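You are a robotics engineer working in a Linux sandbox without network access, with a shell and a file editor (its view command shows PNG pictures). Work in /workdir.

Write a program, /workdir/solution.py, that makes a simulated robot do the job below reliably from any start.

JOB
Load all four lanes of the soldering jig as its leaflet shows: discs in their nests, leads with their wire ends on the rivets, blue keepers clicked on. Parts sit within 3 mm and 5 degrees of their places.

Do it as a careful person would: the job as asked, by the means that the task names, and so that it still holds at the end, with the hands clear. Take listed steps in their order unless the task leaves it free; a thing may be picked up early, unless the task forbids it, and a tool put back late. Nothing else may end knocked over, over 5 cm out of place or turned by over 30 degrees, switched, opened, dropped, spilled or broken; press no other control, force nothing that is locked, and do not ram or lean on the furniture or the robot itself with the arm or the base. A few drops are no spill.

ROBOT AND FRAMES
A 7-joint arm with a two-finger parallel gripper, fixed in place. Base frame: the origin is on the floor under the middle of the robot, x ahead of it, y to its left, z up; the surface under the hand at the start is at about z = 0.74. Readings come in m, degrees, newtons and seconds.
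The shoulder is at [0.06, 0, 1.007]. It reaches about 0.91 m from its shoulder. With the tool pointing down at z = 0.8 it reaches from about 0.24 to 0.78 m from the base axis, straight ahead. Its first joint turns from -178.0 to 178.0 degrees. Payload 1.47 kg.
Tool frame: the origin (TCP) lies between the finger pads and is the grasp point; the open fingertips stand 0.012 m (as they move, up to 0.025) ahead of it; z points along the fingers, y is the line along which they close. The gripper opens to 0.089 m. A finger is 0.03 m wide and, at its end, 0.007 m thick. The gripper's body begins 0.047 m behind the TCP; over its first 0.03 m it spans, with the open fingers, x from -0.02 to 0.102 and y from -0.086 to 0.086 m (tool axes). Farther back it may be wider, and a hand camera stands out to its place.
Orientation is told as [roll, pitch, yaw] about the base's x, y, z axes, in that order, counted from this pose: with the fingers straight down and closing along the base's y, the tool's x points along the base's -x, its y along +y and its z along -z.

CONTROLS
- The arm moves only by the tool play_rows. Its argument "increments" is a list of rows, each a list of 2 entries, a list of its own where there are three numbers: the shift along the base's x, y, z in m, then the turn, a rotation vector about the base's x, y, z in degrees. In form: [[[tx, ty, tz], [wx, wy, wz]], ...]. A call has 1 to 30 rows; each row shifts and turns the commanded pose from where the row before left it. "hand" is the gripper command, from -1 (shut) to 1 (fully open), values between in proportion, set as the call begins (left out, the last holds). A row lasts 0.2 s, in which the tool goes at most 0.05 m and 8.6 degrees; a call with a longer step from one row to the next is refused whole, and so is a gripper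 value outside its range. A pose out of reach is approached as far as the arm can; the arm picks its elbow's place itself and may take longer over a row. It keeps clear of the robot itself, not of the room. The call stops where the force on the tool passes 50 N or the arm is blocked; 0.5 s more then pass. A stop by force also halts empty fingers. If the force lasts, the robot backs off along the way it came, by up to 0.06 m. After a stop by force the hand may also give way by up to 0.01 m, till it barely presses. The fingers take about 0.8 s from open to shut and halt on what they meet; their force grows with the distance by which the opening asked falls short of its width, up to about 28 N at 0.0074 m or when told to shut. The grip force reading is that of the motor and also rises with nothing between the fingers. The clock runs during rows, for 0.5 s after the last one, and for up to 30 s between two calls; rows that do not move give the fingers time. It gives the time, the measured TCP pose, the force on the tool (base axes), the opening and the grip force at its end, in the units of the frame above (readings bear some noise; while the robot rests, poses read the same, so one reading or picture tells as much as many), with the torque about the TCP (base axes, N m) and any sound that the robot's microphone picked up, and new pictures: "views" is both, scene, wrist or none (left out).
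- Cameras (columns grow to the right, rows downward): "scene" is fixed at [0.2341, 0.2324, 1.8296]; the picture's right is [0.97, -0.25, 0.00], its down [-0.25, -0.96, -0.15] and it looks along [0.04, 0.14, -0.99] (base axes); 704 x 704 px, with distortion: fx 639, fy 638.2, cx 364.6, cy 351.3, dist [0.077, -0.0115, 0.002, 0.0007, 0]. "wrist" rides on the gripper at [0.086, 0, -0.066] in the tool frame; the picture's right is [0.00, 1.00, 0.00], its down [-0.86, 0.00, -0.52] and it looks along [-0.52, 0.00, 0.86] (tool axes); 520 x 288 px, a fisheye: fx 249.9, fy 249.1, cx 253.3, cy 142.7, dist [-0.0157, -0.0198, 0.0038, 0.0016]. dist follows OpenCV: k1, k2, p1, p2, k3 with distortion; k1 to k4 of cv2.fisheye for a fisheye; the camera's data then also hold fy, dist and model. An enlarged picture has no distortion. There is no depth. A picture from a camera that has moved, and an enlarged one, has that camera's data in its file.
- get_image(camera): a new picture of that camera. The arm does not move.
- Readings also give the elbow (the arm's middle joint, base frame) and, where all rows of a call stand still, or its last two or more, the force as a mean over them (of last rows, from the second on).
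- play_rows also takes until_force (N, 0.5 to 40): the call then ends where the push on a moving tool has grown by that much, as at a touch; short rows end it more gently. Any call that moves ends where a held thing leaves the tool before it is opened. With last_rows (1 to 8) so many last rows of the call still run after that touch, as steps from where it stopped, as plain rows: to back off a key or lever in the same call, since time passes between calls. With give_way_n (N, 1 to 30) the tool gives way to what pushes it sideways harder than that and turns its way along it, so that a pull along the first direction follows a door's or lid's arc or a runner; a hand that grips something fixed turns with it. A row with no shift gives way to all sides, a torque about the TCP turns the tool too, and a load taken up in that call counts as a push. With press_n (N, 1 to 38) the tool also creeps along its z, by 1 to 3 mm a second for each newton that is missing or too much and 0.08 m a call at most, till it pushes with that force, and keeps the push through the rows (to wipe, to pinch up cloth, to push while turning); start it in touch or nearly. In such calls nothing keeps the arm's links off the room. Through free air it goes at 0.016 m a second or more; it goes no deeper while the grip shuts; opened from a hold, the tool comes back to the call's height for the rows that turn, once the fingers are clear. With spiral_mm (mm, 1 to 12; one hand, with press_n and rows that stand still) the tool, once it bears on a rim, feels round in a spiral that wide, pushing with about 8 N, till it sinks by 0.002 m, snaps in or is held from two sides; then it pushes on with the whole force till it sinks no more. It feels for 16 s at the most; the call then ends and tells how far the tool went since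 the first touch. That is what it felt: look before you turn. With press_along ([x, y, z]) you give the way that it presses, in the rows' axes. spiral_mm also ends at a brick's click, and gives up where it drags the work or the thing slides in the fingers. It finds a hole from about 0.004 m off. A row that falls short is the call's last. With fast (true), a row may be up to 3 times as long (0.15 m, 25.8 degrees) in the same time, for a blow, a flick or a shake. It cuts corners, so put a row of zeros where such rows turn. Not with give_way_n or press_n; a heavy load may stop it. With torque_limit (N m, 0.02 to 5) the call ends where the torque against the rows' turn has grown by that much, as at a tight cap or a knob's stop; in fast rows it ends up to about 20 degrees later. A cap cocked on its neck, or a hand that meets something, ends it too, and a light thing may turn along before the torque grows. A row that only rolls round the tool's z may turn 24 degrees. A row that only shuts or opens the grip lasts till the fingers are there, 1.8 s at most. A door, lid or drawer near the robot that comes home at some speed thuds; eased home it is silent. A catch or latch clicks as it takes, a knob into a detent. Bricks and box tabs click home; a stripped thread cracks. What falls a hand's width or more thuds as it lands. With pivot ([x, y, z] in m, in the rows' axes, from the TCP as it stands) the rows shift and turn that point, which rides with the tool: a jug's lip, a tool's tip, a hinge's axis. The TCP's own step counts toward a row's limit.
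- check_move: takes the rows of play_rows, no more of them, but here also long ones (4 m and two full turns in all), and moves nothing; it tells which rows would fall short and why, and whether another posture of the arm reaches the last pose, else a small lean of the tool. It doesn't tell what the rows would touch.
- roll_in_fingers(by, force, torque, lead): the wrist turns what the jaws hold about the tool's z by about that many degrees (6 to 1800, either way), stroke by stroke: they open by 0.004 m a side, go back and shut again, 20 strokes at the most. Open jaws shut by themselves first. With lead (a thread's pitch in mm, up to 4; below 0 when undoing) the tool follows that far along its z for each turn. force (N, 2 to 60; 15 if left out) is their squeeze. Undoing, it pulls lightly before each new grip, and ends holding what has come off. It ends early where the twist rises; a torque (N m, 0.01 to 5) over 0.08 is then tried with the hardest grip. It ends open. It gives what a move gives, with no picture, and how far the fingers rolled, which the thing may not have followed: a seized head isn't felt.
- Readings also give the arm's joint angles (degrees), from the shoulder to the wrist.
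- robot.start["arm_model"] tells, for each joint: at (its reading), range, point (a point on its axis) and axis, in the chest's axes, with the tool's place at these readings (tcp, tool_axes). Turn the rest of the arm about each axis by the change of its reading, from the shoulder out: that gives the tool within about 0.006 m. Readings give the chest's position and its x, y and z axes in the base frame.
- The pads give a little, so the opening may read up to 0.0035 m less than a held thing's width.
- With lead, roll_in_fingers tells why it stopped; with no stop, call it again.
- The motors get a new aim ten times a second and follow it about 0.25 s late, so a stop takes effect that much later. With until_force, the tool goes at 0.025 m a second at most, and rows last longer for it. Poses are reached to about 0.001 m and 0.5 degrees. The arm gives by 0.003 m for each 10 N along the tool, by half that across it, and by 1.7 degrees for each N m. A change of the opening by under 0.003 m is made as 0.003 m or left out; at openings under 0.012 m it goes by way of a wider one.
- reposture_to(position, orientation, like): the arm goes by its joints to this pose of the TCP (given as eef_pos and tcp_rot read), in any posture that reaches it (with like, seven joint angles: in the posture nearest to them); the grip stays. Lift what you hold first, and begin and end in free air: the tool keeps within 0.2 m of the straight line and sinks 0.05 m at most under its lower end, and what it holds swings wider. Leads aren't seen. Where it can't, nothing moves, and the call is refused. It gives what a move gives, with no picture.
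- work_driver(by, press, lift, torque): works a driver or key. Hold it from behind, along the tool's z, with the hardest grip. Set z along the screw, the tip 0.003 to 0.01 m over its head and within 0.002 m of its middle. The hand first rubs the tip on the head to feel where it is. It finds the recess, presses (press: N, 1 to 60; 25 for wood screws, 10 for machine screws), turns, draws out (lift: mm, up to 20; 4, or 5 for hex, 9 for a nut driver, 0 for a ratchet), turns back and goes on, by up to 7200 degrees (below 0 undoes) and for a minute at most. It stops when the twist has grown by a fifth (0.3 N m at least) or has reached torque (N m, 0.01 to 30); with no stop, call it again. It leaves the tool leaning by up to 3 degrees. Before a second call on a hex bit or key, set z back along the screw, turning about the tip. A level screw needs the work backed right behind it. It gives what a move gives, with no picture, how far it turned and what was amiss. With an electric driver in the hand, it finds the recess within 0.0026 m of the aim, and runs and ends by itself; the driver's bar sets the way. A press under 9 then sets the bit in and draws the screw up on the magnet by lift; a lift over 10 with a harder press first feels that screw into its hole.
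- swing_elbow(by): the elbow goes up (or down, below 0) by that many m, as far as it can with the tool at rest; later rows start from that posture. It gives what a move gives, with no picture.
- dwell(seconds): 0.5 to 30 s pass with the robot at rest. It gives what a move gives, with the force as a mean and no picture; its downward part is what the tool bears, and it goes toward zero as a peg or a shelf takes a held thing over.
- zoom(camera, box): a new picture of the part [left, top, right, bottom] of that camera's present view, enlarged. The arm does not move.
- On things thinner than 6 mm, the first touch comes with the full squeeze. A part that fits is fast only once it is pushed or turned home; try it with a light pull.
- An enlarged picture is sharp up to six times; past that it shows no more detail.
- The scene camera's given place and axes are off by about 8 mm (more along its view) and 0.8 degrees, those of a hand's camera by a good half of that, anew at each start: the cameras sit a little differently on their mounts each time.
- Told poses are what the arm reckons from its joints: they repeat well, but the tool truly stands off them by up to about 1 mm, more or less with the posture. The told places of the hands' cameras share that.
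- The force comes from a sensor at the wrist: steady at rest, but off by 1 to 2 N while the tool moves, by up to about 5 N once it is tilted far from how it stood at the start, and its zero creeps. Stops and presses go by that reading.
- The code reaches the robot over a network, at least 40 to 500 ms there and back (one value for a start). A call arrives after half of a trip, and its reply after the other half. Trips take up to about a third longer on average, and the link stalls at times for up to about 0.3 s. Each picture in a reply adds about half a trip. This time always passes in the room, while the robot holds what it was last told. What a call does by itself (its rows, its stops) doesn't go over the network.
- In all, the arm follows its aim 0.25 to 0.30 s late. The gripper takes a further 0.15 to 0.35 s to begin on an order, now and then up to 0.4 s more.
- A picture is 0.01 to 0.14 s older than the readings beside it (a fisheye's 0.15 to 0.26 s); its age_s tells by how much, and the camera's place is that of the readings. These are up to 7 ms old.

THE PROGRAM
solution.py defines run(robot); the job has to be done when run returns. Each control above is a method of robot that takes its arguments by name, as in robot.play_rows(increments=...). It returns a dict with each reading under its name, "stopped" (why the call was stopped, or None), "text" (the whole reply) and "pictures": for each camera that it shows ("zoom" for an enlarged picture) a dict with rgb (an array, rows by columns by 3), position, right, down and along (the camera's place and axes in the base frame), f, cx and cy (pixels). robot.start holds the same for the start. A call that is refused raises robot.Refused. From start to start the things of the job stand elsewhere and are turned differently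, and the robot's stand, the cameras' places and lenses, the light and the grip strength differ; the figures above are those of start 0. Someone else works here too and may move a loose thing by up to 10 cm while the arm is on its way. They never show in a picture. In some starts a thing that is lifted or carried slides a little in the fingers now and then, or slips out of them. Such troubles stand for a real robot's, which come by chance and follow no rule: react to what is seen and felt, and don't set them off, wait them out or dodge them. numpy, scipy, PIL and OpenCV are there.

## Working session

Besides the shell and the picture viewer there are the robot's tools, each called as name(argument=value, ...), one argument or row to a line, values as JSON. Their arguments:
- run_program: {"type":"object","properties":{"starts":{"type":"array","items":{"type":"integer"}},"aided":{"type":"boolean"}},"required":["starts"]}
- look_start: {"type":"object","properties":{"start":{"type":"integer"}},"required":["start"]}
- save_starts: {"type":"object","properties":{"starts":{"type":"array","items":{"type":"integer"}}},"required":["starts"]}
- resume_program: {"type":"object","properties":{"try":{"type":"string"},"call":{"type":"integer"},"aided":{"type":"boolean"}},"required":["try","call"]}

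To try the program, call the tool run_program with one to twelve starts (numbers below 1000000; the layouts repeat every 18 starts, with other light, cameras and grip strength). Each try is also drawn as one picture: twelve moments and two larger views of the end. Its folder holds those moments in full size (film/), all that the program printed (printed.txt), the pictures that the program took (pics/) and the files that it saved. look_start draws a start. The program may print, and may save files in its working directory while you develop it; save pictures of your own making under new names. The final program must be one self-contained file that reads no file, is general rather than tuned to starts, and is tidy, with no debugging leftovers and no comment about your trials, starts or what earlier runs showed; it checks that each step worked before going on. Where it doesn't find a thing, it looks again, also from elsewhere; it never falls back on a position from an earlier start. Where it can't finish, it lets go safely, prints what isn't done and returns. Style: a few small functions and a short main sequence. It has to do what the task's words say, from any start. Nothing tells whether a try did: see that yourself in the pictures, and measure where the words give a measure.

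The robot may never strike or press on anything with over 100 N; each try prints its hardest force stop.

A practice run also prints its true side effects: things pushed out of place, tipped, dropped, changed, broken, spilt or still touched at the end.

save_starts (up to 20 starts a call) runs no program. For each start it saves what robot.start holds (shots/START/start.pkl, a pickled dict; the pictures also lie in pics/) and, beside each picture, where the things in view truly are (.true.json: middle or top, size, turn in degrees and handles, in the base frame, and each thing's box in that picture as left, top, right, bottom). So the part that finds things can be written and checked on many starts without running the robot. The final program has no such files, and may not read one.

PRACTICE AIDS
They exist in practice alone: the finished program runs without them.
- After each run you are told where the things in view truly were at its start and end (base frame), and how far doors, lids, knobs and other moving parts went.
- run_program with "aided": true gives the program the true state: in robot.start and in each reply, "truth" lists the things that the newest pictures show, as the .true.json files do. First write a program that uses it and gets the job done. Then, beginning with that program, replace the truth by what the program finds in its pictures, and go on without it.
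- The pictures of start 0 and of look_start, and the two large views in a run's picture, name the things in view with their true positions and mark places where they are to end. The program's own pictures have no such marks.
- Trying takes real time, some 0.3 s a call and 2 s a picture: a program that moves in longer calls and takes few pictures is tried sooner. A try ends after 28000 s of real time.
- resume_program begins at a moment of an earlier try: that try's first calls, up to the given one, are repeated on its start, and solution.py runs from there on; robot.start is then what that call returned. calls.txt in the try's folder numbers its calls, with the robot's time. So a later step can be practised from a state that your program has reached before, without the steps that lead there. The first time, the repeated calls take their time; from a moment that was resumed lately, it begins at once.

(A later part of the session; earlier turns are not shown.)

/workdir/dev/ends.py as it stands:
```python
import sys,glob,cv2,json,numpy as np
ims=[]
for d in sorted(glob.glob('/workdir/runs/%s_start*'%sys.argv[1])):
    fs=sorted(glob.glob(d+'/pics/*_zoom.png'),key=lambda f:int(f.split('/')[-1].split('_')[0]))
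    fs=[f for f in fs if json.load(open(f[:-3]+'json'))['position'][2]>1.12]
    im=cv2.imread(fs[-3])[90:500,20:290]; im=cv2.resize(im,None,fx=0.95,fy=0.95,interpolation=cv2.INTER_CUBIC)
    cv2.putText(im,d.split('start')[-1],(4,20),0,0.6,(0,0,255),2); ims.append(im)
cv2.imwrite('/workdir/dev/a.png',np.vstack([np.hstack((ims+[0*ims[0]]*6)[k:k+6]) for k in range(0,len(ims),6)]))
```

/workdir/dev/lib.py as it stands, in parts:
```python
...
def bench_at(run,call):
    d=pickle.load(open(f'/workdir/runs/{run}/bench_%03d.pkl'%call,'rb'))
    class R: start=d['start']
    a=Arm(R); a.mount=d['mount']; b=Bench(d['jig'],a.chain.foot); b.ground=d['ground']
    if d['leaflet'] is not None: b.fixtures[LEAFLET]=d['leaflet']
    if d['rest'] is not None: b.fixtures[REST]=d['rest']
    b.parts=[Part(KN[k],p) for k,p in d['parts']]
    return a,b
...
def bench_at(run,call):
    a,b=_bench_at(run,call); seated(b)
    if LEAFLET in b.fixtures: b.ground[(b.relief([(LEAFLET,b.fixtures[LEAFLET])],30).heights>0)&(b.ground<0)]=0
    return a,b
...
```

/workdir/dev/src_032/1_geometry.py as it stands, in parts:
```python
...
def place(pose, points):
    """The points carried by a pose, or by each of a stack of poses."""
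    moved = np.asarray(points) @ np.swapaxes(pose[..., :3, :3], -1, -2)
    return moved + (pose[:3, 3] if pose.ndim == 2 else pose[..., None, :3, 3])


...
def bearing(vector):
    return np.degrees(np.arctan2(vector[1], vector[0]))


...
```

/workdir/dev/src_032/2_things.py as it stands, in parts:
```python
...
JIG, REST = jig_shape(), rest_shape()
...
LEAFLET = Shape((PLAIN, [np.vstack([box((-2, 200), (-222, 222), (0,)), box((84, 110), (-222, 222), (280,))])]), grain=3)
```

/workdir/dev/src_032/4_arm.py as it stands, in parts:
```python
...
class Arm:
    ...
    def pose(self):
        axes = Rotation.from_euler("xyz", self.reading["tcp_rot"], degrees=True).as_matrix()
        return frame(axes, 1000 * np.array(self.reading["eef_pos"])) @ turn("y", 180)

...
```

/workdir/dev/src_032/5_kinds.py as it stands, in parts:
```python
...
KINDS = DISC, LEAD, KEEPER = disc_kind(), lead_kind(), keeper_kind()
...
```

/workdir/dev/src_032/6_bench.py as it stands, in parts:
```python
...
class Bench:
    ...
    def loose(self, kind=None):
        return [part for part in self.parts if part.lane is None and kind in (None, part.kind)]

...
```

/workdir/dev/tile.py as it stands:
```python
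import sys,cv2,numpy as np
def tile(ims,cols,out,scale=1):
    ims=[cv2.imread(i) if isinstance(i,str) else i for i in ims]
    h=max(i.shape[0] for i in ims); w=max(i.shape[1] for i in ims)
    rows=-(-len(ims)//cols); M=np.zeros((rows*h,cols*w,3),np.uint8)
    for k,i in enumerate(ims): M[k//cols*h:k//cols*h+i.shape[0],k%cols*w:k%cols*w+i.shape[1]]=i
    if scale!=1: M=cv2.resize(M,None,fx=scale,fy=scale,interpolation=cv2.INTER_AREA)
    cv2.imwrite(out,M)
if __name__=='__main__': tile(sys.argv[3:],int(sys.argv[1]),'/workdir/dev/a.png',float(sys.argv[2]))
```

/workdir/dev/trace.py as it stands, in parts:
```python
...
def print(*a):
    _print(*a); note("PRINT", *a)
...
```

run_program(
  starts=[161,162,163,164,165,166,1003,2011,3019,4027,5035,6043],
)

```text
start 161: the program ran to its end; ended at 916 s after 468 calls; force stops 0; side effects: none; picture: runs/032_start161/film.png
truly, at the start (base frame, m): black holder disc middle [0.561, 0.232, 0.751], turned -65.0 degrees; straight holder lead middle [0.131, 0.743, 0.747], turned -58.0 degrees; black holder disc middle [0.495, 0.351, 0.751], turned 150.0 degrees; straight holder lead middle [0.195, 0.632, 0.766], turned -43.0 degrees; black holder disc middle [0.413, 0.257, 0.751], turned -120.0 degrees; straight holder lead middle [0.226, 0.603, 0.766], turned -43.0 degrees; black holder disc middle [0.604, 0.307, 0.751], turned 53.0 degrees; straight holder lead middle [0.257, 0.575, 0.766], turned -43.0 degrees; blue keeper middle [0.417, 0.169, 0.747], turned 10.0 degrees; blue keeper middle [0.6, 0.382, 0.747], turned 87.0 degrees; blue keeper middle [0.486, 0.24, 0.747], turned 56.0 degrees; blue keeper middle [0.47, 0.155, 0.747], turned -127.0 degrees; lead rest middle [0.187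, 0.592, 0.754], turned -43.0 degrees
truly, at the end (base frame, m): black holder disc middle [0.517, 0.558, 0.773], turned -135.0 degrees; straight holder lead middle [0.44, 0.409, 0.77], turned -45.0 degrees; black holder disc middle [0.554, 0.522, 0.773], turned -135.0 degrees; straight holder lead middle [0.33, 0.518, 0.77], turned -45.0 degrees; black holder disc middle [0.48, 0.595, 0.773], turned -135.0 degrees; straight holder lead middle [0.403, 0.444, 0.77], turned -45.0 degrees; black holder disc middle [0.444, 0.632, 0.773], turned -135.0 degrees; straight holder lead middle [0.367, 0.481, 0.77], turned -45.0 degrees; blue keeper middle [0.491, 0.459, 0.785], turned 135.0 degrees; blue keeper middle [0.418, 0.532, 0.785], turned 135.0 degrees; blue keeper middle [0.455, 0.496, 0.785], turned 135.0 degrees; blue keeper middle [0.381, 0.569, 0.785], turned 135.0 degrees
All four lanes are loaded.
sim 915 cpu 255 calls 469 pics 94

start 162: the program ran to its end; ended at 851 s after 475 calls; force stops 0; side effects: none; picture: runs/032_start162/film.png
truly, at the start (base frame, m): black holder disc middle [0.526, 0.209, 0.751], turned 67.0 degrees; straight holder lead middle [0.176, 0.591, 0.766], turned -42.0 degrees; black holder disc middle [0.74, 0.362, 0.751], turned -137.0 degrees; straight holder lead middle [0.138, 0.669, 0.747], turned -54.0 degrees; black holder disc middle [0.665, 0.253, 0.751], turned 74.0 degrees; straight holder lead middle [0.239, 0.535, 0.766], turned -42.0 degrees; black holder disc middle [0.452, 0.179, 0.751], turned -72.0 degrees; straight holder lead middle [0.441, 0.484, 0.755], turned -130.0 degrees; blue keeper middle [0.686, 0.389, 0.747], turned -43.0 degrees; blue keeper middle [0.578, 0.244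, 0.747], turned -45.0 degrees; blue keeper middle [0.458, 0.254, 0.747], turned 61.0 degrees; blue keeper middle [0.641, 0.317, 0.747], turned -54.0 degrees; lead rest middle [0.199, 0.522, 0.754], turned -42.0 degrees; yellow tray middle [-0.06, 0.697, 0.755], turned -45.0 degrees
truly, at the end (base frame, m): black holder disc middle [0.554, 0.45, 0.773], turned -135.0 degrees; straight holder lead middle [0.367, 0.41, 0.77], turned -45.0 degrees; black holder disc middle [0.444, 0.561, 0.773], turned -135.0 degrees; straight holder lead middle [0.404, 0.373, 0.77], turned -45.0 degrees; black holder disc middle [0.481, 0.524, 0.773], turned -135.0 degrees; straight holder lead middle [0.33, 0.447, 0.77], turned -45.0 degrees; black holder disc middle [0.517, 0.487, 0.773], turned -135.0 degrees; straight holder lead middle [0.441, 0.337, 0.77], turned -45.0 degrees; blue keeper middle [0.418, 0.462, 0.785], turned 135.0 degrees; blue keeper middle [0.455, 0.425, 0.785], turned 135.0 degrees; blue keeper middle [0.491, 0.388, 0.785], turned 135.0 degrees; blue keeper middle [0.381, 0.499, 0.785], turned 135.0 degrees
All four lanes are loaded.
sim 850 cpu 224 calls 476 pics 94

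start 163: the program ran to its end; ended at 910 s after 494 calls; force stops 0; side effects: none; picture: runs/032_start163/film.png
truly, at the start (base frame, m): black holder disc middle [0.49, 0.246, 0.751], turned 169.0 degrees; straight holder lead middle [0.212, 0.632, 0.766], turned -45.0 degrees; black holder disc middle [0.769, 0.386, 0.751], turned 5.0 degrees; straight holder lead middle [0.242, 0.603, 0.766], turned -45.0 degrees; black holder disc middle [0.622, 0.42, 0.751], turned -54.0 degrees; straight holder lead middle [0.199, 0.697, 0.747], turned -44.0 degrees; black holder disc middle [0.56, 0.166, 0.751], turned 179.0 degrees; straight holder lead middle [0.378, 0.57, 0.756], turned 125.0 degrees; blue keeper middle [0.695, 0.321, 0.747], turned -63.0 degrees; blue keeper middle [0.519, 0.197, 0.747], turned 49.0 degrees; blue keeper middle [0.649, 0.286, 0.747], turned 176.0 degrees; blue keeper middle [0.551, 0.307, 0.747], turned 145.0 degrees; lead rest middle [0.232, 0.563, 0.754], turned -45.0 degrees
truly, at the end (base frame, m): black holder disc middle [0.516, 0.559, 0.773], turned -135.0 degrees; straight holder lead middle [0.439, 0.409, 0.77], turned -45.0 degrees; black holder disc middle [0.589, 0.485, 0.773], turned -135.0 degrees; straight holder lead middle [0.476, 0.372, 0.77], turned -45.0 degrees; black holder disc middle [0.552, 0.522, 0.773], turned -135.0 degrees; straight holder lead middle [0.402, 0.446, 0.77], turned -45.0 degrees; black holder disc middle [0.479, 0.596, 0.773], turned -135.0 degrees; straight holder lead middle [0.365, 0.483, 0.77], turned -45.0 degrees; blue keeper middle [0.416, 0.534, 0.785], turned -45.0 degrees; blue keeper middle [0.527, 0.424, 0.785], turned 135.0 degrees; blue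 keeper middle [0.49, 0.46, 0.785], turned 135.0 degrees; blue keeper middle [0.453, 0.497, 0.785], turned 135.0 degrees
All four lanes are loaded.
sim 910 cpu 223 calls 495 pics 96

start 164: the program ran to its end; ended at 1024 s after 572 calls; force stops 0; side effects: none; picture: runs/032_start164/film.png
truly, at the start (base frame, m): black holder disc middle [0.713, 0.261, 0.751], turned -62.0 degrees; straight holder lead middle [0.14, 0.551, 0.747], turned 136.0 degrees; black holder disc middle [0.49, 0.038, 0.751], turned 68.0 degrees; straight holder lead middle [0.203, 0.508, 0.766], turned -45.0 degrees; black holder disc middle [0.65, 0.242, 0.751], turned -86.0 degrees; straight holder lead middle [0.232, 0.478, 0.766], turned -45.0 degrees; black holder disc middle [0.346, 0.104, 0.751], turned 67.0 degrees; straight holder lead middle [0.33, 0.424, 0.757], turned 151.0 degrees; blue keeper middle [0.553, 0.098, 0.747], turned 162.0 degrees; blue keeper middle [0.462, 0.081, 0.747], turned 63.0 degrees; blue keeper middle [0.278, 0.164, 0.747], turned 48.0 degrees; blue keeper middle [0.442, 0.157, 0.747], turned 151.0 degrees; leaflet middle [0.557, 0.632, 0.873], turned -47.0 degrees; lead rest middle [0.193, 0.468, 0.754], turned -45.0 degrees
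truly, at the end (base frame, m): black holder disc middle [0.553, 0.38, 0.773], turned -134.0 degrees; straight holder lead middle [0.366, 0.34, 0.77], turned -45.0 degrees; black holder disc middle [0.443, 0.491, 0.773], turned -135.0 degrees; straight holder lead middle [0.404, 0.304, 0.77], turned -45.0 degrees; black holder disc middle [0.48, 0.454, 0.773], turned -135.0 degrees; straight holder lead middle [0.44, 0.267, 0.77], turned -45.0 degrees; black holder disc middle [0.517, 0.417, 0.773], turned -135.0 degrees; straight holder lead middle [0.33, 0.377, 0.77], turned -45.0 degrees; blue keeper middle [0.381, 0.428, 0.785], turned 135.0 degrees; blue keeper middle [0.455, 0.354, 0.785], turned 135.0 degrees; blue keeper middle [0.491, 0.317, 0.785], turned 135.0 degrees; blue keeper middle [0.418, 0.391, 0.785], turned 135.0 degrees
All four lanes are loaded.
sim 1024 cpu 261 calls 573 pics 104

start 165: the program ran to its end; ended at 1241 s after 578 calls; force stops 0; side effects: none; picture: runs/032_start165/film.png
truly, at the start (base frame, m): black holder disc middle [0.428, -0.315, 0.751], turned -26.0 degrees; straight holder lead middle [0.399, 0.199, 0.766], turned -88.0 degrees; black holder disc middle [0.589, -0.311, 0.751], turned -103.0 degrees; straight holder lead middle [0.434, 0.268, 0.747], turned -97.0 degrees; black holder disc middle [0.234, -0.318, 0.751], turned 27.0 degrees; straight holder lead middle [0.402, 0.115, 0.766], turned -88.0 degrees; black holder disc middle [0.516, -0.277, 0.751], turned -136.0 degrees; straight holder lead middle [0.483, 0.028, 0.747], turned 87.0 degrees; blue keeper middle [0.484, -0.369, 0.747], turned -17.0 degrees; blue keeper middle [0.401, -0.256, 0.747], turned -142.0 degrees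; blue keeper middle [0.325, -0.251, 0.747], turned -38.0 degrees; blue keeper middle [0.327, -0.349, 0.747], turned 151.0 degrees; lead rest middle [0.366, 0.135, 0.754], turned -88.0 degrees; leaflet middle [0.771, -0.164, 0.873], turned -93.0 degrees
truly, at the end (base frame, m): black holder disc middle [0.56, -0.12, 0.773], turned -180.0 degrees; straight holder lead middle [0.399, -0.12, 0.77], turned -90.0 degrees; black holder disc middle [0.56, -0.016, 0.773], turned -180.0 degrees; straight holder lead middle [0.4, -0.172, 0.77], turned -90.0 degrees; black holder disc middle [0.56, -0.068, 0.773], turned 180.0 degrees; straight holder lead middle [0.4, -0.069, 0.77], turned -90.0 degrees; black holder disc middle [0.56, -0.172, 0.773], turned -180.0 degrees; straight holder lead middle [0.4, -0.016, 0.77], turned -90.0 degrees; blue keeper middle [0.472, -0.017, 0.785], turned 90.0 degrees; blue keeper middle [0.472, -0.173, 0.785], turned -90.0 degrees; blue keeper middle [0.472, -0.069, 0.785], turned 90.0 degrees; blue keeper middle [0.472, -0.121, 0.785], turned 90.0 degrees; leaflet middle [0.771, -0.164, 0.873], turned -93.0 degrees; lead rest middle [0.366, 0.135, 0.754], turned -88.0 degrees
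Setback: the keeper could not be lifted cleanly.
All four lanes are loaded.
sim 1240 cpu 246 calls 579 pics 114

start 166: the program ran to its end; ended at 977 s after 481 calls; force stops 0; side effects: none; picture: runs/032_start166/film.png
truly, at the start (base frame, m): black holder disc middle [0.523, -0.185, 0.751], turned -6.0 degrees; straight holder lead middle [0.464, 0.385, 0.757], turned -84.0 degrees; black holder disc middle [0.289, -0.143, 0.751], turned -49.0 degrees; straight holder lead middle [0.509, 0.313, 0.766], turned -90.0 degrees; black holder disc middle [0.493, -0.273, 0.751], turned -118.0 degrees; straight holder lead middle [0.466, -0.062, 0.756], turned -178.0 degrees; black holder disc middle [0.654, -0.058, 0.751], turned -112.0 degrees; straight holder lead middle [0.512, 0.182, 0.747], turned -97.0 degrees; blue keeper middle [0.371, -0.255, 0.747], turned 86.0 degrees; blue keeper middle [0.374, -0.182, 0.747], turned -99.0 degrees; blue keeper middle [0.319, -0.206, 0.747], turned -103.0 degrees; blue keeper middle [0.583, -0.178, 0.747], turned -160.0 degrees; lead rest middle [0.474, 0.292, 0.754], turned -90.0 degrees
truly, at the end (base frame, m): black holder disc middle [0.611, 0.032, 0.773], turned -180.0 degrees; straight holder lead middle [0.45, 0.031, 0.77], turned -90.0 degrees; black holder disc middle [0.61, 0.083, 0.773], turned 180.0 degrees; straight holder lead middle [0.449, -0.021, 0.77], turned -90.0 degrees; black holder disc middle [0.611, -0.021, 0.773], turned -180.0 degrees; straight holder lead middle [0.45, -0.072, 0.77], turned -90.0 degrees; black holder disc middle [0.611, -0.073, 0.773], turned 180.0 degrees; straight holder lead middle [0.45, 0.083, 0.77], turned -90.0 degrees; blue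 keeper middle [0.522, 0.083, 0.785], turned 90.0 degrees; blue keeper middle [0.522, -0.021, 0.785], turned 90.0 degrees; blue keeper middle [0.522, -0.073, 0.785], turned 89.0 degrees; blue keeper middle [0.522, 0.031, 0.785], turned 90.0 degrees
All four lanes are loaded.
sim 976 cpu 298 calls 482 pics 94

start 1003: the program ran to its end; ended at 899 s after 530 calls; force stops 0; side effects: none; picture: runs/032_start1003/film.png
truly, at the start (base frame, m): black holder disc middle [0.617, -0.179, 0.751], turned -53.0 degrees; straight holder lead middle [0.457, 0.258, 0.766], turned -90.0 degrees; black holder disc middle [0.612, -0.243, 0.751], turned -137.0 degrees; straight holder lead middle [0.436, 0.317, 0.747], turned 90.0 degrees; black holder disc middle [0.499, -0.21, 0.751], turned -20.0 degrees; straight holder lead middle [0.456, 0.174, 0.766], turned -90.0 degrees; black holder disc middle [0.525, -0.267, 0.751], turned -108.0 degrees; straight holder lead middle [0.435, -0.012, 0.755], turned 156.0 degrees; blue keeper middle [0.306, -0.254, 0.747], turned 163.0 degrees; blue keeper middle [0.305, -0.333, 0.747], turned 153.0 degrees; blue keeper middle [0.372, -0.287, 0.747], turned -15.0 degrees; blue keeper middle [0.628, -0.31, 0.747], turned -150.0 degrees; lead rest middle [0.421, 0.196, 0.754], turned -90.0 degrees
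truly, at the end (base frame, m): black holder disc middle [0.611, -0.07, 0.773], turned 180.0 degrees; straight holder lead middle [0.449, -0.019, 0.77], turned -90.0 degrees; black holder disc middle [0.611, 0.034, 0.773], turned -180.0 degrees; straight holder lead middle [0.45, 0.034, 0.77], turned -90.0 degrees; black holder disc middle [0.61, -0.019, 0.773], turned -180.0 degrees; straight holder lead middle [0.45, -0.07, 0.77], turned -90.0 degrees; black holder disc middle [0.61, -0.122, 0.773], turned -180.0 degrees; straight holder lead middle [0.45, -0.122, 0.77], turned -90.0 degrees; blue keeper middle [0.522, -0.071, 0.785], turned 90.0 degrees; blue keeper middle [0.522, -0.019, 0.785], turned 90.0 degrees; blue keeper middle [0.522, -0.123, 0.785], turned 90.0 degrees; blue keeper middle [0.522, 0.033, 0.785], turned 90.0 degrees
Setback: the disc could not be lifted cleanly.
All four lanes are loaded.
sim 899 cpu 236 calls 531 pics 108

start 2011: the program ran to its end; ended at 1154 s after 562 calls; force stops 0; side effects: none; picture: runs/032_start2011/film.png
truly, at the start (base frame, m): black holder disc middle [0.617, -0.179, 0.751], turned -53.0 degrees; straight holder lead middle [0.457, 0.258, 0.766], turned -90.0 degrees; black holder disc middle [0.612, -0.243, 0.751], turned -137.0 degrees; straight holder lead middle [0.436, 0.317, 0.747], turned 90.0 degrees; black holder disc middle [0.499, -0.21, 0.751], turned -20.0 degrees; straight holder lead middle [0.457, 0.174, 0.766], turned -90.0 degrees; black holder disc middle [0.525, -0.267, 0.751], turned -108.0 degrees; straight holder lead middle [0.435, -0.012, 0.755], turned 156.0 degrees; blue keeper middle [0.306, -0.255, 0.747], turned 163.0 degrees; blue keeper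 middle [0.304, -0.334, 0.747], turned 153.0 degrees; blue keeper middle [0.372, -0.288, 0.747], turned -15.0 degrees; blue keeper middle [0.628, -0.311, 0.747], turned -150.0 degrees
truly, at the end (base frame, m): black holder disc middle [0.61, -0.123, 0.773], turned 179.0 degrees; straight holder lead middle [0.45, -0.019, 0.77], turned -90.0 degrees; black holder disc middle [0.61, 0.032, 0.773], turned 180.0 degrees; straight holder lead middle [0.45, 0.032, 0.77], turned -90.0 degrees; black holder disc middle [0.61, -0.071, 0.773], turned -180.0 degrees; straight holder lead middle [0.45, -0.071, 0.77], turned -90.0 degrees; black holder disc middle [0.61, -0.019, 0.773], turned -180.0 degrees; straight holder lead middle [0.449, -0.124, 0.77], turned -90.0 degrees; blue keeper middle [0.522, -0.019, 0.785], turned 90.0 degrees; blue keeper middle [0.522, 0.033, 0.785], turned 90.0 degrees; blue keeper middle [0.522, -0.071, 0.785], turned 90.0 degrees; blue keeper middle [0.522, -0.123, 0.785], turned 90.0 degrees
Setback: the disc is not where it seemed to be.
All four lanes are loaded.
sim 1153 cpu 298 calls 563 pics 114

start 3019: the program ran to its end; ended at 1182 s after 663 calls; force stops 0; side effects: none; picture: runs/032_start3019/film.png
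truly, at the start (base frame, m): black holder disc middle [0.617, -0.179, 0.751], turned -53.0 degrees; straight holder lead middle [0.457, 0.258, 0.766], turned -90.0 degrees; black holder disc middle [0.612, -0.243, 0.751], turned -137.0 degrees; straight holder lead middle [0.436, 0.317, 0.747], turned 90.0 degrees; black holder disc middle [0.499, -0.21, 0.751], turned -20.0 degrees; straight holder lead middle [0.457, 0.174, 0.766], turned -90.0 degrees; black holder disc middle [0.525, -0.267, 0.751], turned -108.0 degrees; straight holder lead middle [0.435, -0.012, 0.755], turned 156.0 degrees; blue keeper middle [0.306, -0.255, 0.747], turned 163.0 degrees; blue keeper middle [0.304, -0.334, 0.747], turned 153.0 degrees; blue keeper middle [0.372, -0.288, 0.747], turned -15.0 degrees; blue keeper middle [0.628, -0.311, 0.747], turned -150.0 degrees
truly, at the end (base frame, m): black holder disc middle [0.61, -0.123, 0.773], turned 180.0 degrees; straight holder lead middle [0.45, -0.123, 0.77], turned -90.0 degrees; black holder disc middle [0.611, 0.034, 0.773], turned 180.0 degrees; straight holder lead middle [0.45, -0.07, 0.77], turned -90.0 degrees; black holder disc middle [0.611, -0.071, 0.773], turned 180.0 degrees; straight holder lead middle [0.449, -0.019, 0.77], turned -90.0 degrees; black holder disc middle [0.611, -0.019, 0.773], turned 179.0 degrees; straight holder lead middle [0.45, 0.033, 0.77], turned -90.0 degrees; blue keeper middle [0.522, -0.071, 0.785], turned 90.0 degrees; blue keeper middle [0.522, 0.033, 0.785], turned 90.0 degrees; blue keeper middle [0.522, -0.019, 0.785], turned 90.0 degrees; blue keeper middle [0.522, -0.123, 0.785], turned 90.0 degrees; leaflet middle [0.783, -0.104, 0.873], turned -94.0 degrees; lead rest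 middle [0.421, 0.195, 0.754], turned -90.0 degrees
Setback: the lead slipped out of the fingers.
Setback: the lead slipped out of the fingers.
Setback: the keeper could not be lifted cleanly.
All four lanes are loaded.
sim 1181 cpu 297 calls 664 pics 140

start 4027: the program ran to its end; ended at 1138 s after 541 calls; force stops 0; side effects: none; picture: runs/032_start4027/film.png
truly, at the start (base frame, m): black holder disc middle [0.617, -0.179, 0.751], turned -53.0 degrees; straight holder lead middle [0.457, 0.258, 0.766], turned -90.0 degrees; black holder disc middle [0.612, -0.243, 0.751], turned -137.0 degrees; straight holder lead middle [0.436, 0.317, 0.747], turned 90.0 degrees; black holder disc middle [0.499, -0.21, 0.751], turned -20.0 degrees; straight holder lead middle [0.456, 0.174, 0.766], turned -90.0 degrees; black holder disc middle [0.525, -0.267, 0.751], turned -108.0 degrees; straight holder lead middle [0.435, -0.012, 0.755], turned 156.0 degrees; blue keeper middle [0.306, -0.254, 0.747], turned 163.0 degrees; blue keeper middle [0.305, -0.333, 0.747], turned 153.0 degrees; blue keeper middle [0.372, -0.287, 0.747], turned -15.0 degrees; blue keeper middle [0.628, -0.31, 0.747], turned -150.0 degrees; lead rest middle [0.421, 0.196, 0.754], turned -90.0 degrees
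truly, at the end (base frame, m): black holder disc middle [0.611, -0.123, 0.773], turned -180.0 degrees; straight holder lead middle [0.45, -0.019, 0.77], turned -90.0 degrees; black holder disc middle [0.611, 0.033, 0.773], turned 180.0 degrees; straight holder lead middle [0.45, 0.034, 0.77], turned -90.0 degrees; black holder disc middle [0.611, -0.071, 0.773], turned 180.0 degrees; straight holder lead middle [0.45, -0.07, 0.77], turned -90.0 degrees; black holder disc middle [0.611, -0.019, 0.773], turned -179.0 degrees; straight holder lead middle [0.45, -0.123, 0.77], turned -90.0 degrees; blue keeper middle [0.522, 0.033, 0.785], turned 90.0 degrees; blue keeper middle [0.522, -0.019, 0.785], turned 90.0 degrees; blue keeper middle [0.522, -0.071, 0.785], turned 90.0 degrees; blue keeper middle [0.522, -0.123, 0.785], turned 90.0 degrees
Setback: the disc could not be lifted cleanly.
All four lanes are loaded.
sim 1137 cpu 229 calls 542 pics 110

start 5035: the program ran to its end; ended at 1038 s after 519 calls; force stops 0; side effects: none; picture: runs/032_start5035/film.png
truly, at the start (base frame, m): black holder disc middle [0.617, -0.179, 0.751], turned -53.0 degrees; straight holder lead middle [0.457, 0.258, 0.766], turned -90.0 degrees; black holder disc middle [0.612, -0.243, 0.751], turned -137.0 degrees; straight holder lead middle [0.436, 0.317, 0.747], turned 90.0 degrees; black holder disc middle [0.499, -0.21, 0.751], turned -20.0 degrees; straight holder lead middle [0.456, 0.174, 0.766], turned -90.0 degrees; black holder disc middle [0.525, -0.267, 0.751], turned -108.0 degrees; straight holder lead middle [0.435, -0.012, 0.755], turned 156.0 degrees; blue keeper middle [0.306, -0.254, 0.747], turned 163.0 degrees; blue keeper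 middle [0.305, -0.333, 0.747], turned 153.0 degrees; blue keeper middle [0.372, -0.287, 0.747], turned -15.0 degrees; blue keeper middle [0.628, -0.31, 0.747], turned -150.0 degrees; lead rest middle [0.421, 0.196, 0.754], turned -90.0 degrees; leaflet middle [0.783, -0.104, 0.873], turned -94.0 degrees
truly, at the end (base frame, m): black holder disc middle [0.61, -0.123, 0.773], turned 180.0 degrees; straight holder lead middle [0.449, -0.019, 0.77], turned -90.0 degrees; black holder disc middle [0.61, 0.033, 0.773], turned -180.0 degrees; straight holder lead middle [0.449, 0.033, 0.77], turned -90.0 degrees; black holder disc middle [0.61, -0.071, 0.773], turned -180.0 degrees; straight holder lead middle [0.45, -0.071, 0.77], turned -90.0 degrees; black holder disc middle [0.61, -0.019, 0.773], turned 179.0 degrees; straight holder lead middle [0.449, -0.123, 0.77], turned -90.0 degrees; blue keeper middle [0.522, -0.071, 0.785], turned 90.0 degrees; blue keeper middle [0.522, -0.019, 0.785], turned 90.0 degrees; blue keeper middle [0.522, -0.123, 0.785], turned 90.0 degrees; blue keeper middle [0.522, 0.033, 0.785], turned 90.0 degrees; leaflet middle [0.783, -0.104, 0.873], turned -94.0 degrees; lead rest middle [0.421, 0.196, 0.754], turned -90.0 degrees
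Setback: the keeper slipped out of the fingers.
All four lanes are loaded.
sim 1038 cpu 265 calls 520 pics 108

start 6043: the program ran to its end; ended at 1112 s after 561 calls; force stops 0; side effects: none; picture: runs/032_start6043/film.png
truly, at the start (base frame, m): black holder disc middle [0.617, -0.179, 0.751], turned -53.0 degrees; straight holder lead middle [0.457, 0.258, 0.766], turned -90.0 degrees; black holder disc middle [0.612, -0.243, 0.751], turned -137.0 degrees; straight holder lead middle [0.436, 0.317, 0.747], turned 90.0 degrees; black holder disc middle [0.499, -0.21, 0.751], turned -20.0 degrees; straight holder lead middle [0.456, 0.174, 0.766], turned -90.0 degrees; black holder disc middle [0.525, -0.267, 0.751], turned -108.0 degrees; straight holder lead middle [0.435, -0.012, 0.755], turned 156.0 degrees; blue keeper middle [0.306, -0.254, 0.747], turned 163.0 degrees; blue keeper middle [0.305, -0.333, 0.747], turned 153.0 degrees; blue keeper middle [0.372, -0.287, 0.747], turned -15.0 degrees; blue keeper middle [0.628, -0.31, 0.747], turned -150.0 degrees
truly, at the end (base frame, m): black holder disc middle [0.611, -0.122, 0.773], turned 180.0 degrees; straight holder lead middle [0.45, -0.018, 0.77], turned -90.0 degrees; black holder disc middle [0.611, 0.033, 0.773], turned -180.0 degrees; straight holder lead middle [0.45, 0.034, 0.77], turned -90.0 degrees; black holder disc middle [0.611, -0.071, 0.773], turned -180.0 degrees; straight holder lead middle [0.45, -0.07, 0.77], turned -90.0 degrees; black holder disc middle [0.611, -0.018, 0.773], turned 180.0 degrees; straight holder lead middle [0.45, -0.123, 0.77], turned -90.0 degrees; blue keeper middle [0.522, -0.019, 0.785], turned 90.0 degrees; blue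 keeper middle [0.522, 0.033, 0.785], turned 90.0 degrees; blue keeper middle [0.522, -0.071, 0.785], turned 90.0 degrees; blue keeper middle [0.522, -0.123, 0.785], turned 90.0 degrees; leaflet middle [0.783, -0.104, 0.873], turned -94.0 degrees; lead rest middle [0.421, 0.196, 0.754], turned -90.0 degrees
Setback: the keeper slipped out of the fingers.
All four lanes are loaded.
sim 1111 cpu 267 calls 562 pics 112
```

```bash
cd /workdir; python3 dev/ends.py 032; cat dev/p1.py; ls dev/bench*.pkl | wc -l; cat > dev/q1.py <<'E'
exec(open('/workdir/dev/lib.py').read())
np.set_printoptions(precision=0,suppress=True,linewidth=220)
seen={}
for d in sorted(glob.glob('/workdir/runs/03[12]_*')):
    n=int(d.split('start')[-1])%18
    if n in seen: continue
    f=sorted(glob.glob(d+'/bench_*.pkl'))[0]; seen[n]=(d.split('/')[-1],int(f[-7:-4]))
for n,(r,c) in sorted(seen.items()):
    a,b=bench_at(r,c); J=inv(b.jig); f=lambda p,pt=(0,0,0):'(%d,%d|%d)'%(*place(J@p,pt)[:2],bearing((J@p)[:3,0]))
    rad=lambda k:max(norm(place(p.pose,k.heart)[:2]-a.chain.foot[:2,3]) for p in b.loose(k))
    print(n,'foot',(J@a.chain.foot)[:2,3],'yaw %d'%round(bearing(b.jig[:3,0])),'leaf',f(b.fixtures[LEAFLET]),'rest',f(b.fixtures[REST]),'maxr',[int(rad(k)) for k in KINDS],len(b.parts),' '.join(f(p.pose,LEAD.heart) for p in b.loose(LEAD) if p.pose[2,3]<762 or abs(p.pose[2,0])>0.02))
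pickle.dump(seen,open('/workdir/dev/layouts.pkl','wb'))
E
export OMP_NUM_THREADS=1 OPENBLAS_NUM_THREADS=1; python3 dev/q1.py
```

```text
exec(open('/workdir/dev/lib.py').read())
def desc(m,a,b):
    t=m.part.pose@m.grasp.pose; g=m.goal@m.grasp.pose
    return '%s%d c%.1f o%d lane %s pick %s put %s at %s tilt %d'%(m.part.kind.name,b.parts.index(m.part),m.grasp.cost,m.opening-m.grasp.width,m.lane,a.chain.polar(t).round().astype(int)[[1,3,4,5]],a.chain.polar(g).round().astype(int)[[1,3,4,5]],(inv(b.jig)@m.settled)[:2,3].astype(int),tilt(m.settled[:3,2]))
def dry(a,b,verbose=True):
    seq=''
    for kind in (DISC,LEAD,KEEPER):
        for i in range(10):
            if not b.empty_lanes(kind) or not b.loose(kind): break
            t=time.time()
            m=plan(a,b,kind,b.loose())
            if not m: print('   FAIL',kind.name); break
            if verbose or (m.grasp.cost>1 ) or (m.lane is None and kind is not KEEPER) or time.time()-t>5: print('   %.1fs'%(time.time()-t),desc(m,a,b))
            m.part.pose,m.part.lane=m.settled,m.lane; m.part.tries+=1
            seq+=m.part.kind.name[0].upper() if m.lane else m.part.kind.name[0]
    print('  ',seq)
if __name__=='__main__':
  for n in map(int,sys.argv[2:]):
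    print(n); dry(*bench_of(n),sys.argv[1]=='v')
18
0 foot [-580.  -47.] yaw 45 leaf (178,1|0) rest (-110,223|-176) maxr [768, 668, 740] 12 (-58,371|-9) (30,33|-84)
1 foot [-629.  -48.] yaw 45 leaf (186,50|-3) rest (-112,228|0) maxr [809, 704, 713] 12 (-45,346|0) (5,129|170)
2 foot [-529.    2.] yaw 45 leaf (169,104|-3) rest (-107,240|0) maxr [702, 564, 500] 12 (-74,336|-179) (-31,113|-163)
3 foot [-412.   94.] yaw 0 leaf (198,-64|-3) rest (-108,229|1) maxr [613, 454, 560] 12 (-45,363|-7) (19,122|176)
4 foot [-463.   -4.] yaw 0 leaf (174,-40|-3) rest (-47,287|0) maxr [596, 552, 554] 12 (-65,378|5) (-18,177|-6) (-56,-59|-88)
5 foot [-413. -354.] yaw 0 leaf (202,6|0) rest (-47,258|165) maxr [665, 811, 568] 12 (-33,22|98) (-8,349|-2)
6 foot [-579.    2.] yaw 45 leaf (136,104|12) rest (-116,275|-1) maxr [740, 588, 738] 12 (-88,327|170) (-81,129|-177)
7 foot [-412.   45.] yaw 0 leaf (175,86|0) rest (-126,229|0) maxr [689, 397, 533] 12 (-103,38|66)
8 foot [-630.  -47.] yaw 45 leaf (190,-37|0) rest (-33,252|5) maxr [785, 780, 661] 12 (38,356|2)
9 foot [-579.  -47.] yaw 45 leaf (187,-70|0) rest (-121,228|-175) maxr [715, 668, 685] 12 (-47,357|-177) (-17,45|20)
10 foot [-462.   -5.] yaw 0 leaf (158,-34|0) rest (-107,240|0) maxr [615, 555, 530] 12 (-42,359|174) (-82,123|171)
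11 foot [-530.  -98.] yaw 45 leaf (196,49|3) rest (-51,279|-18) maxr [686, 676, 548] 12 (-19,101|5)
12 foot [-462.   95.] yaw 0 leaf (206,10|0) rest (-81,271|-171) maxr [598, 466, 647] 12 (-33,164|-163)
13 foot [-461.   45.] yaw 0 leaf (166,-46|-5) rest (-106,240|0) maxr [599, 497, 648] 12 (-78,362|179) (-84,39|-114)
14 foot [-529.  -48.] yaw 45 leaf (201,62|0) rest (-97,230|0) maxr [764, 650, 605] 12 (-42,383|-3)
15 foot [-579.  102.] yaw 45 leaf (206,4|0) rest (-92,231|0) maxr [704, 587, 775] 12 (-56,368|-173) (5,139|-165)
16 foot [-530.  -48.] yaw 45 leaf (193,65|-3) rest (-103,240|0) maxr [734, 578, 597] 12 (24,119|169)
17 foot [-630.  -97.] yaw 45 leaf (196,-6|3) rest (-120,231|2) maxr [627, 741, 660] 12 (-61,379|-13)
```

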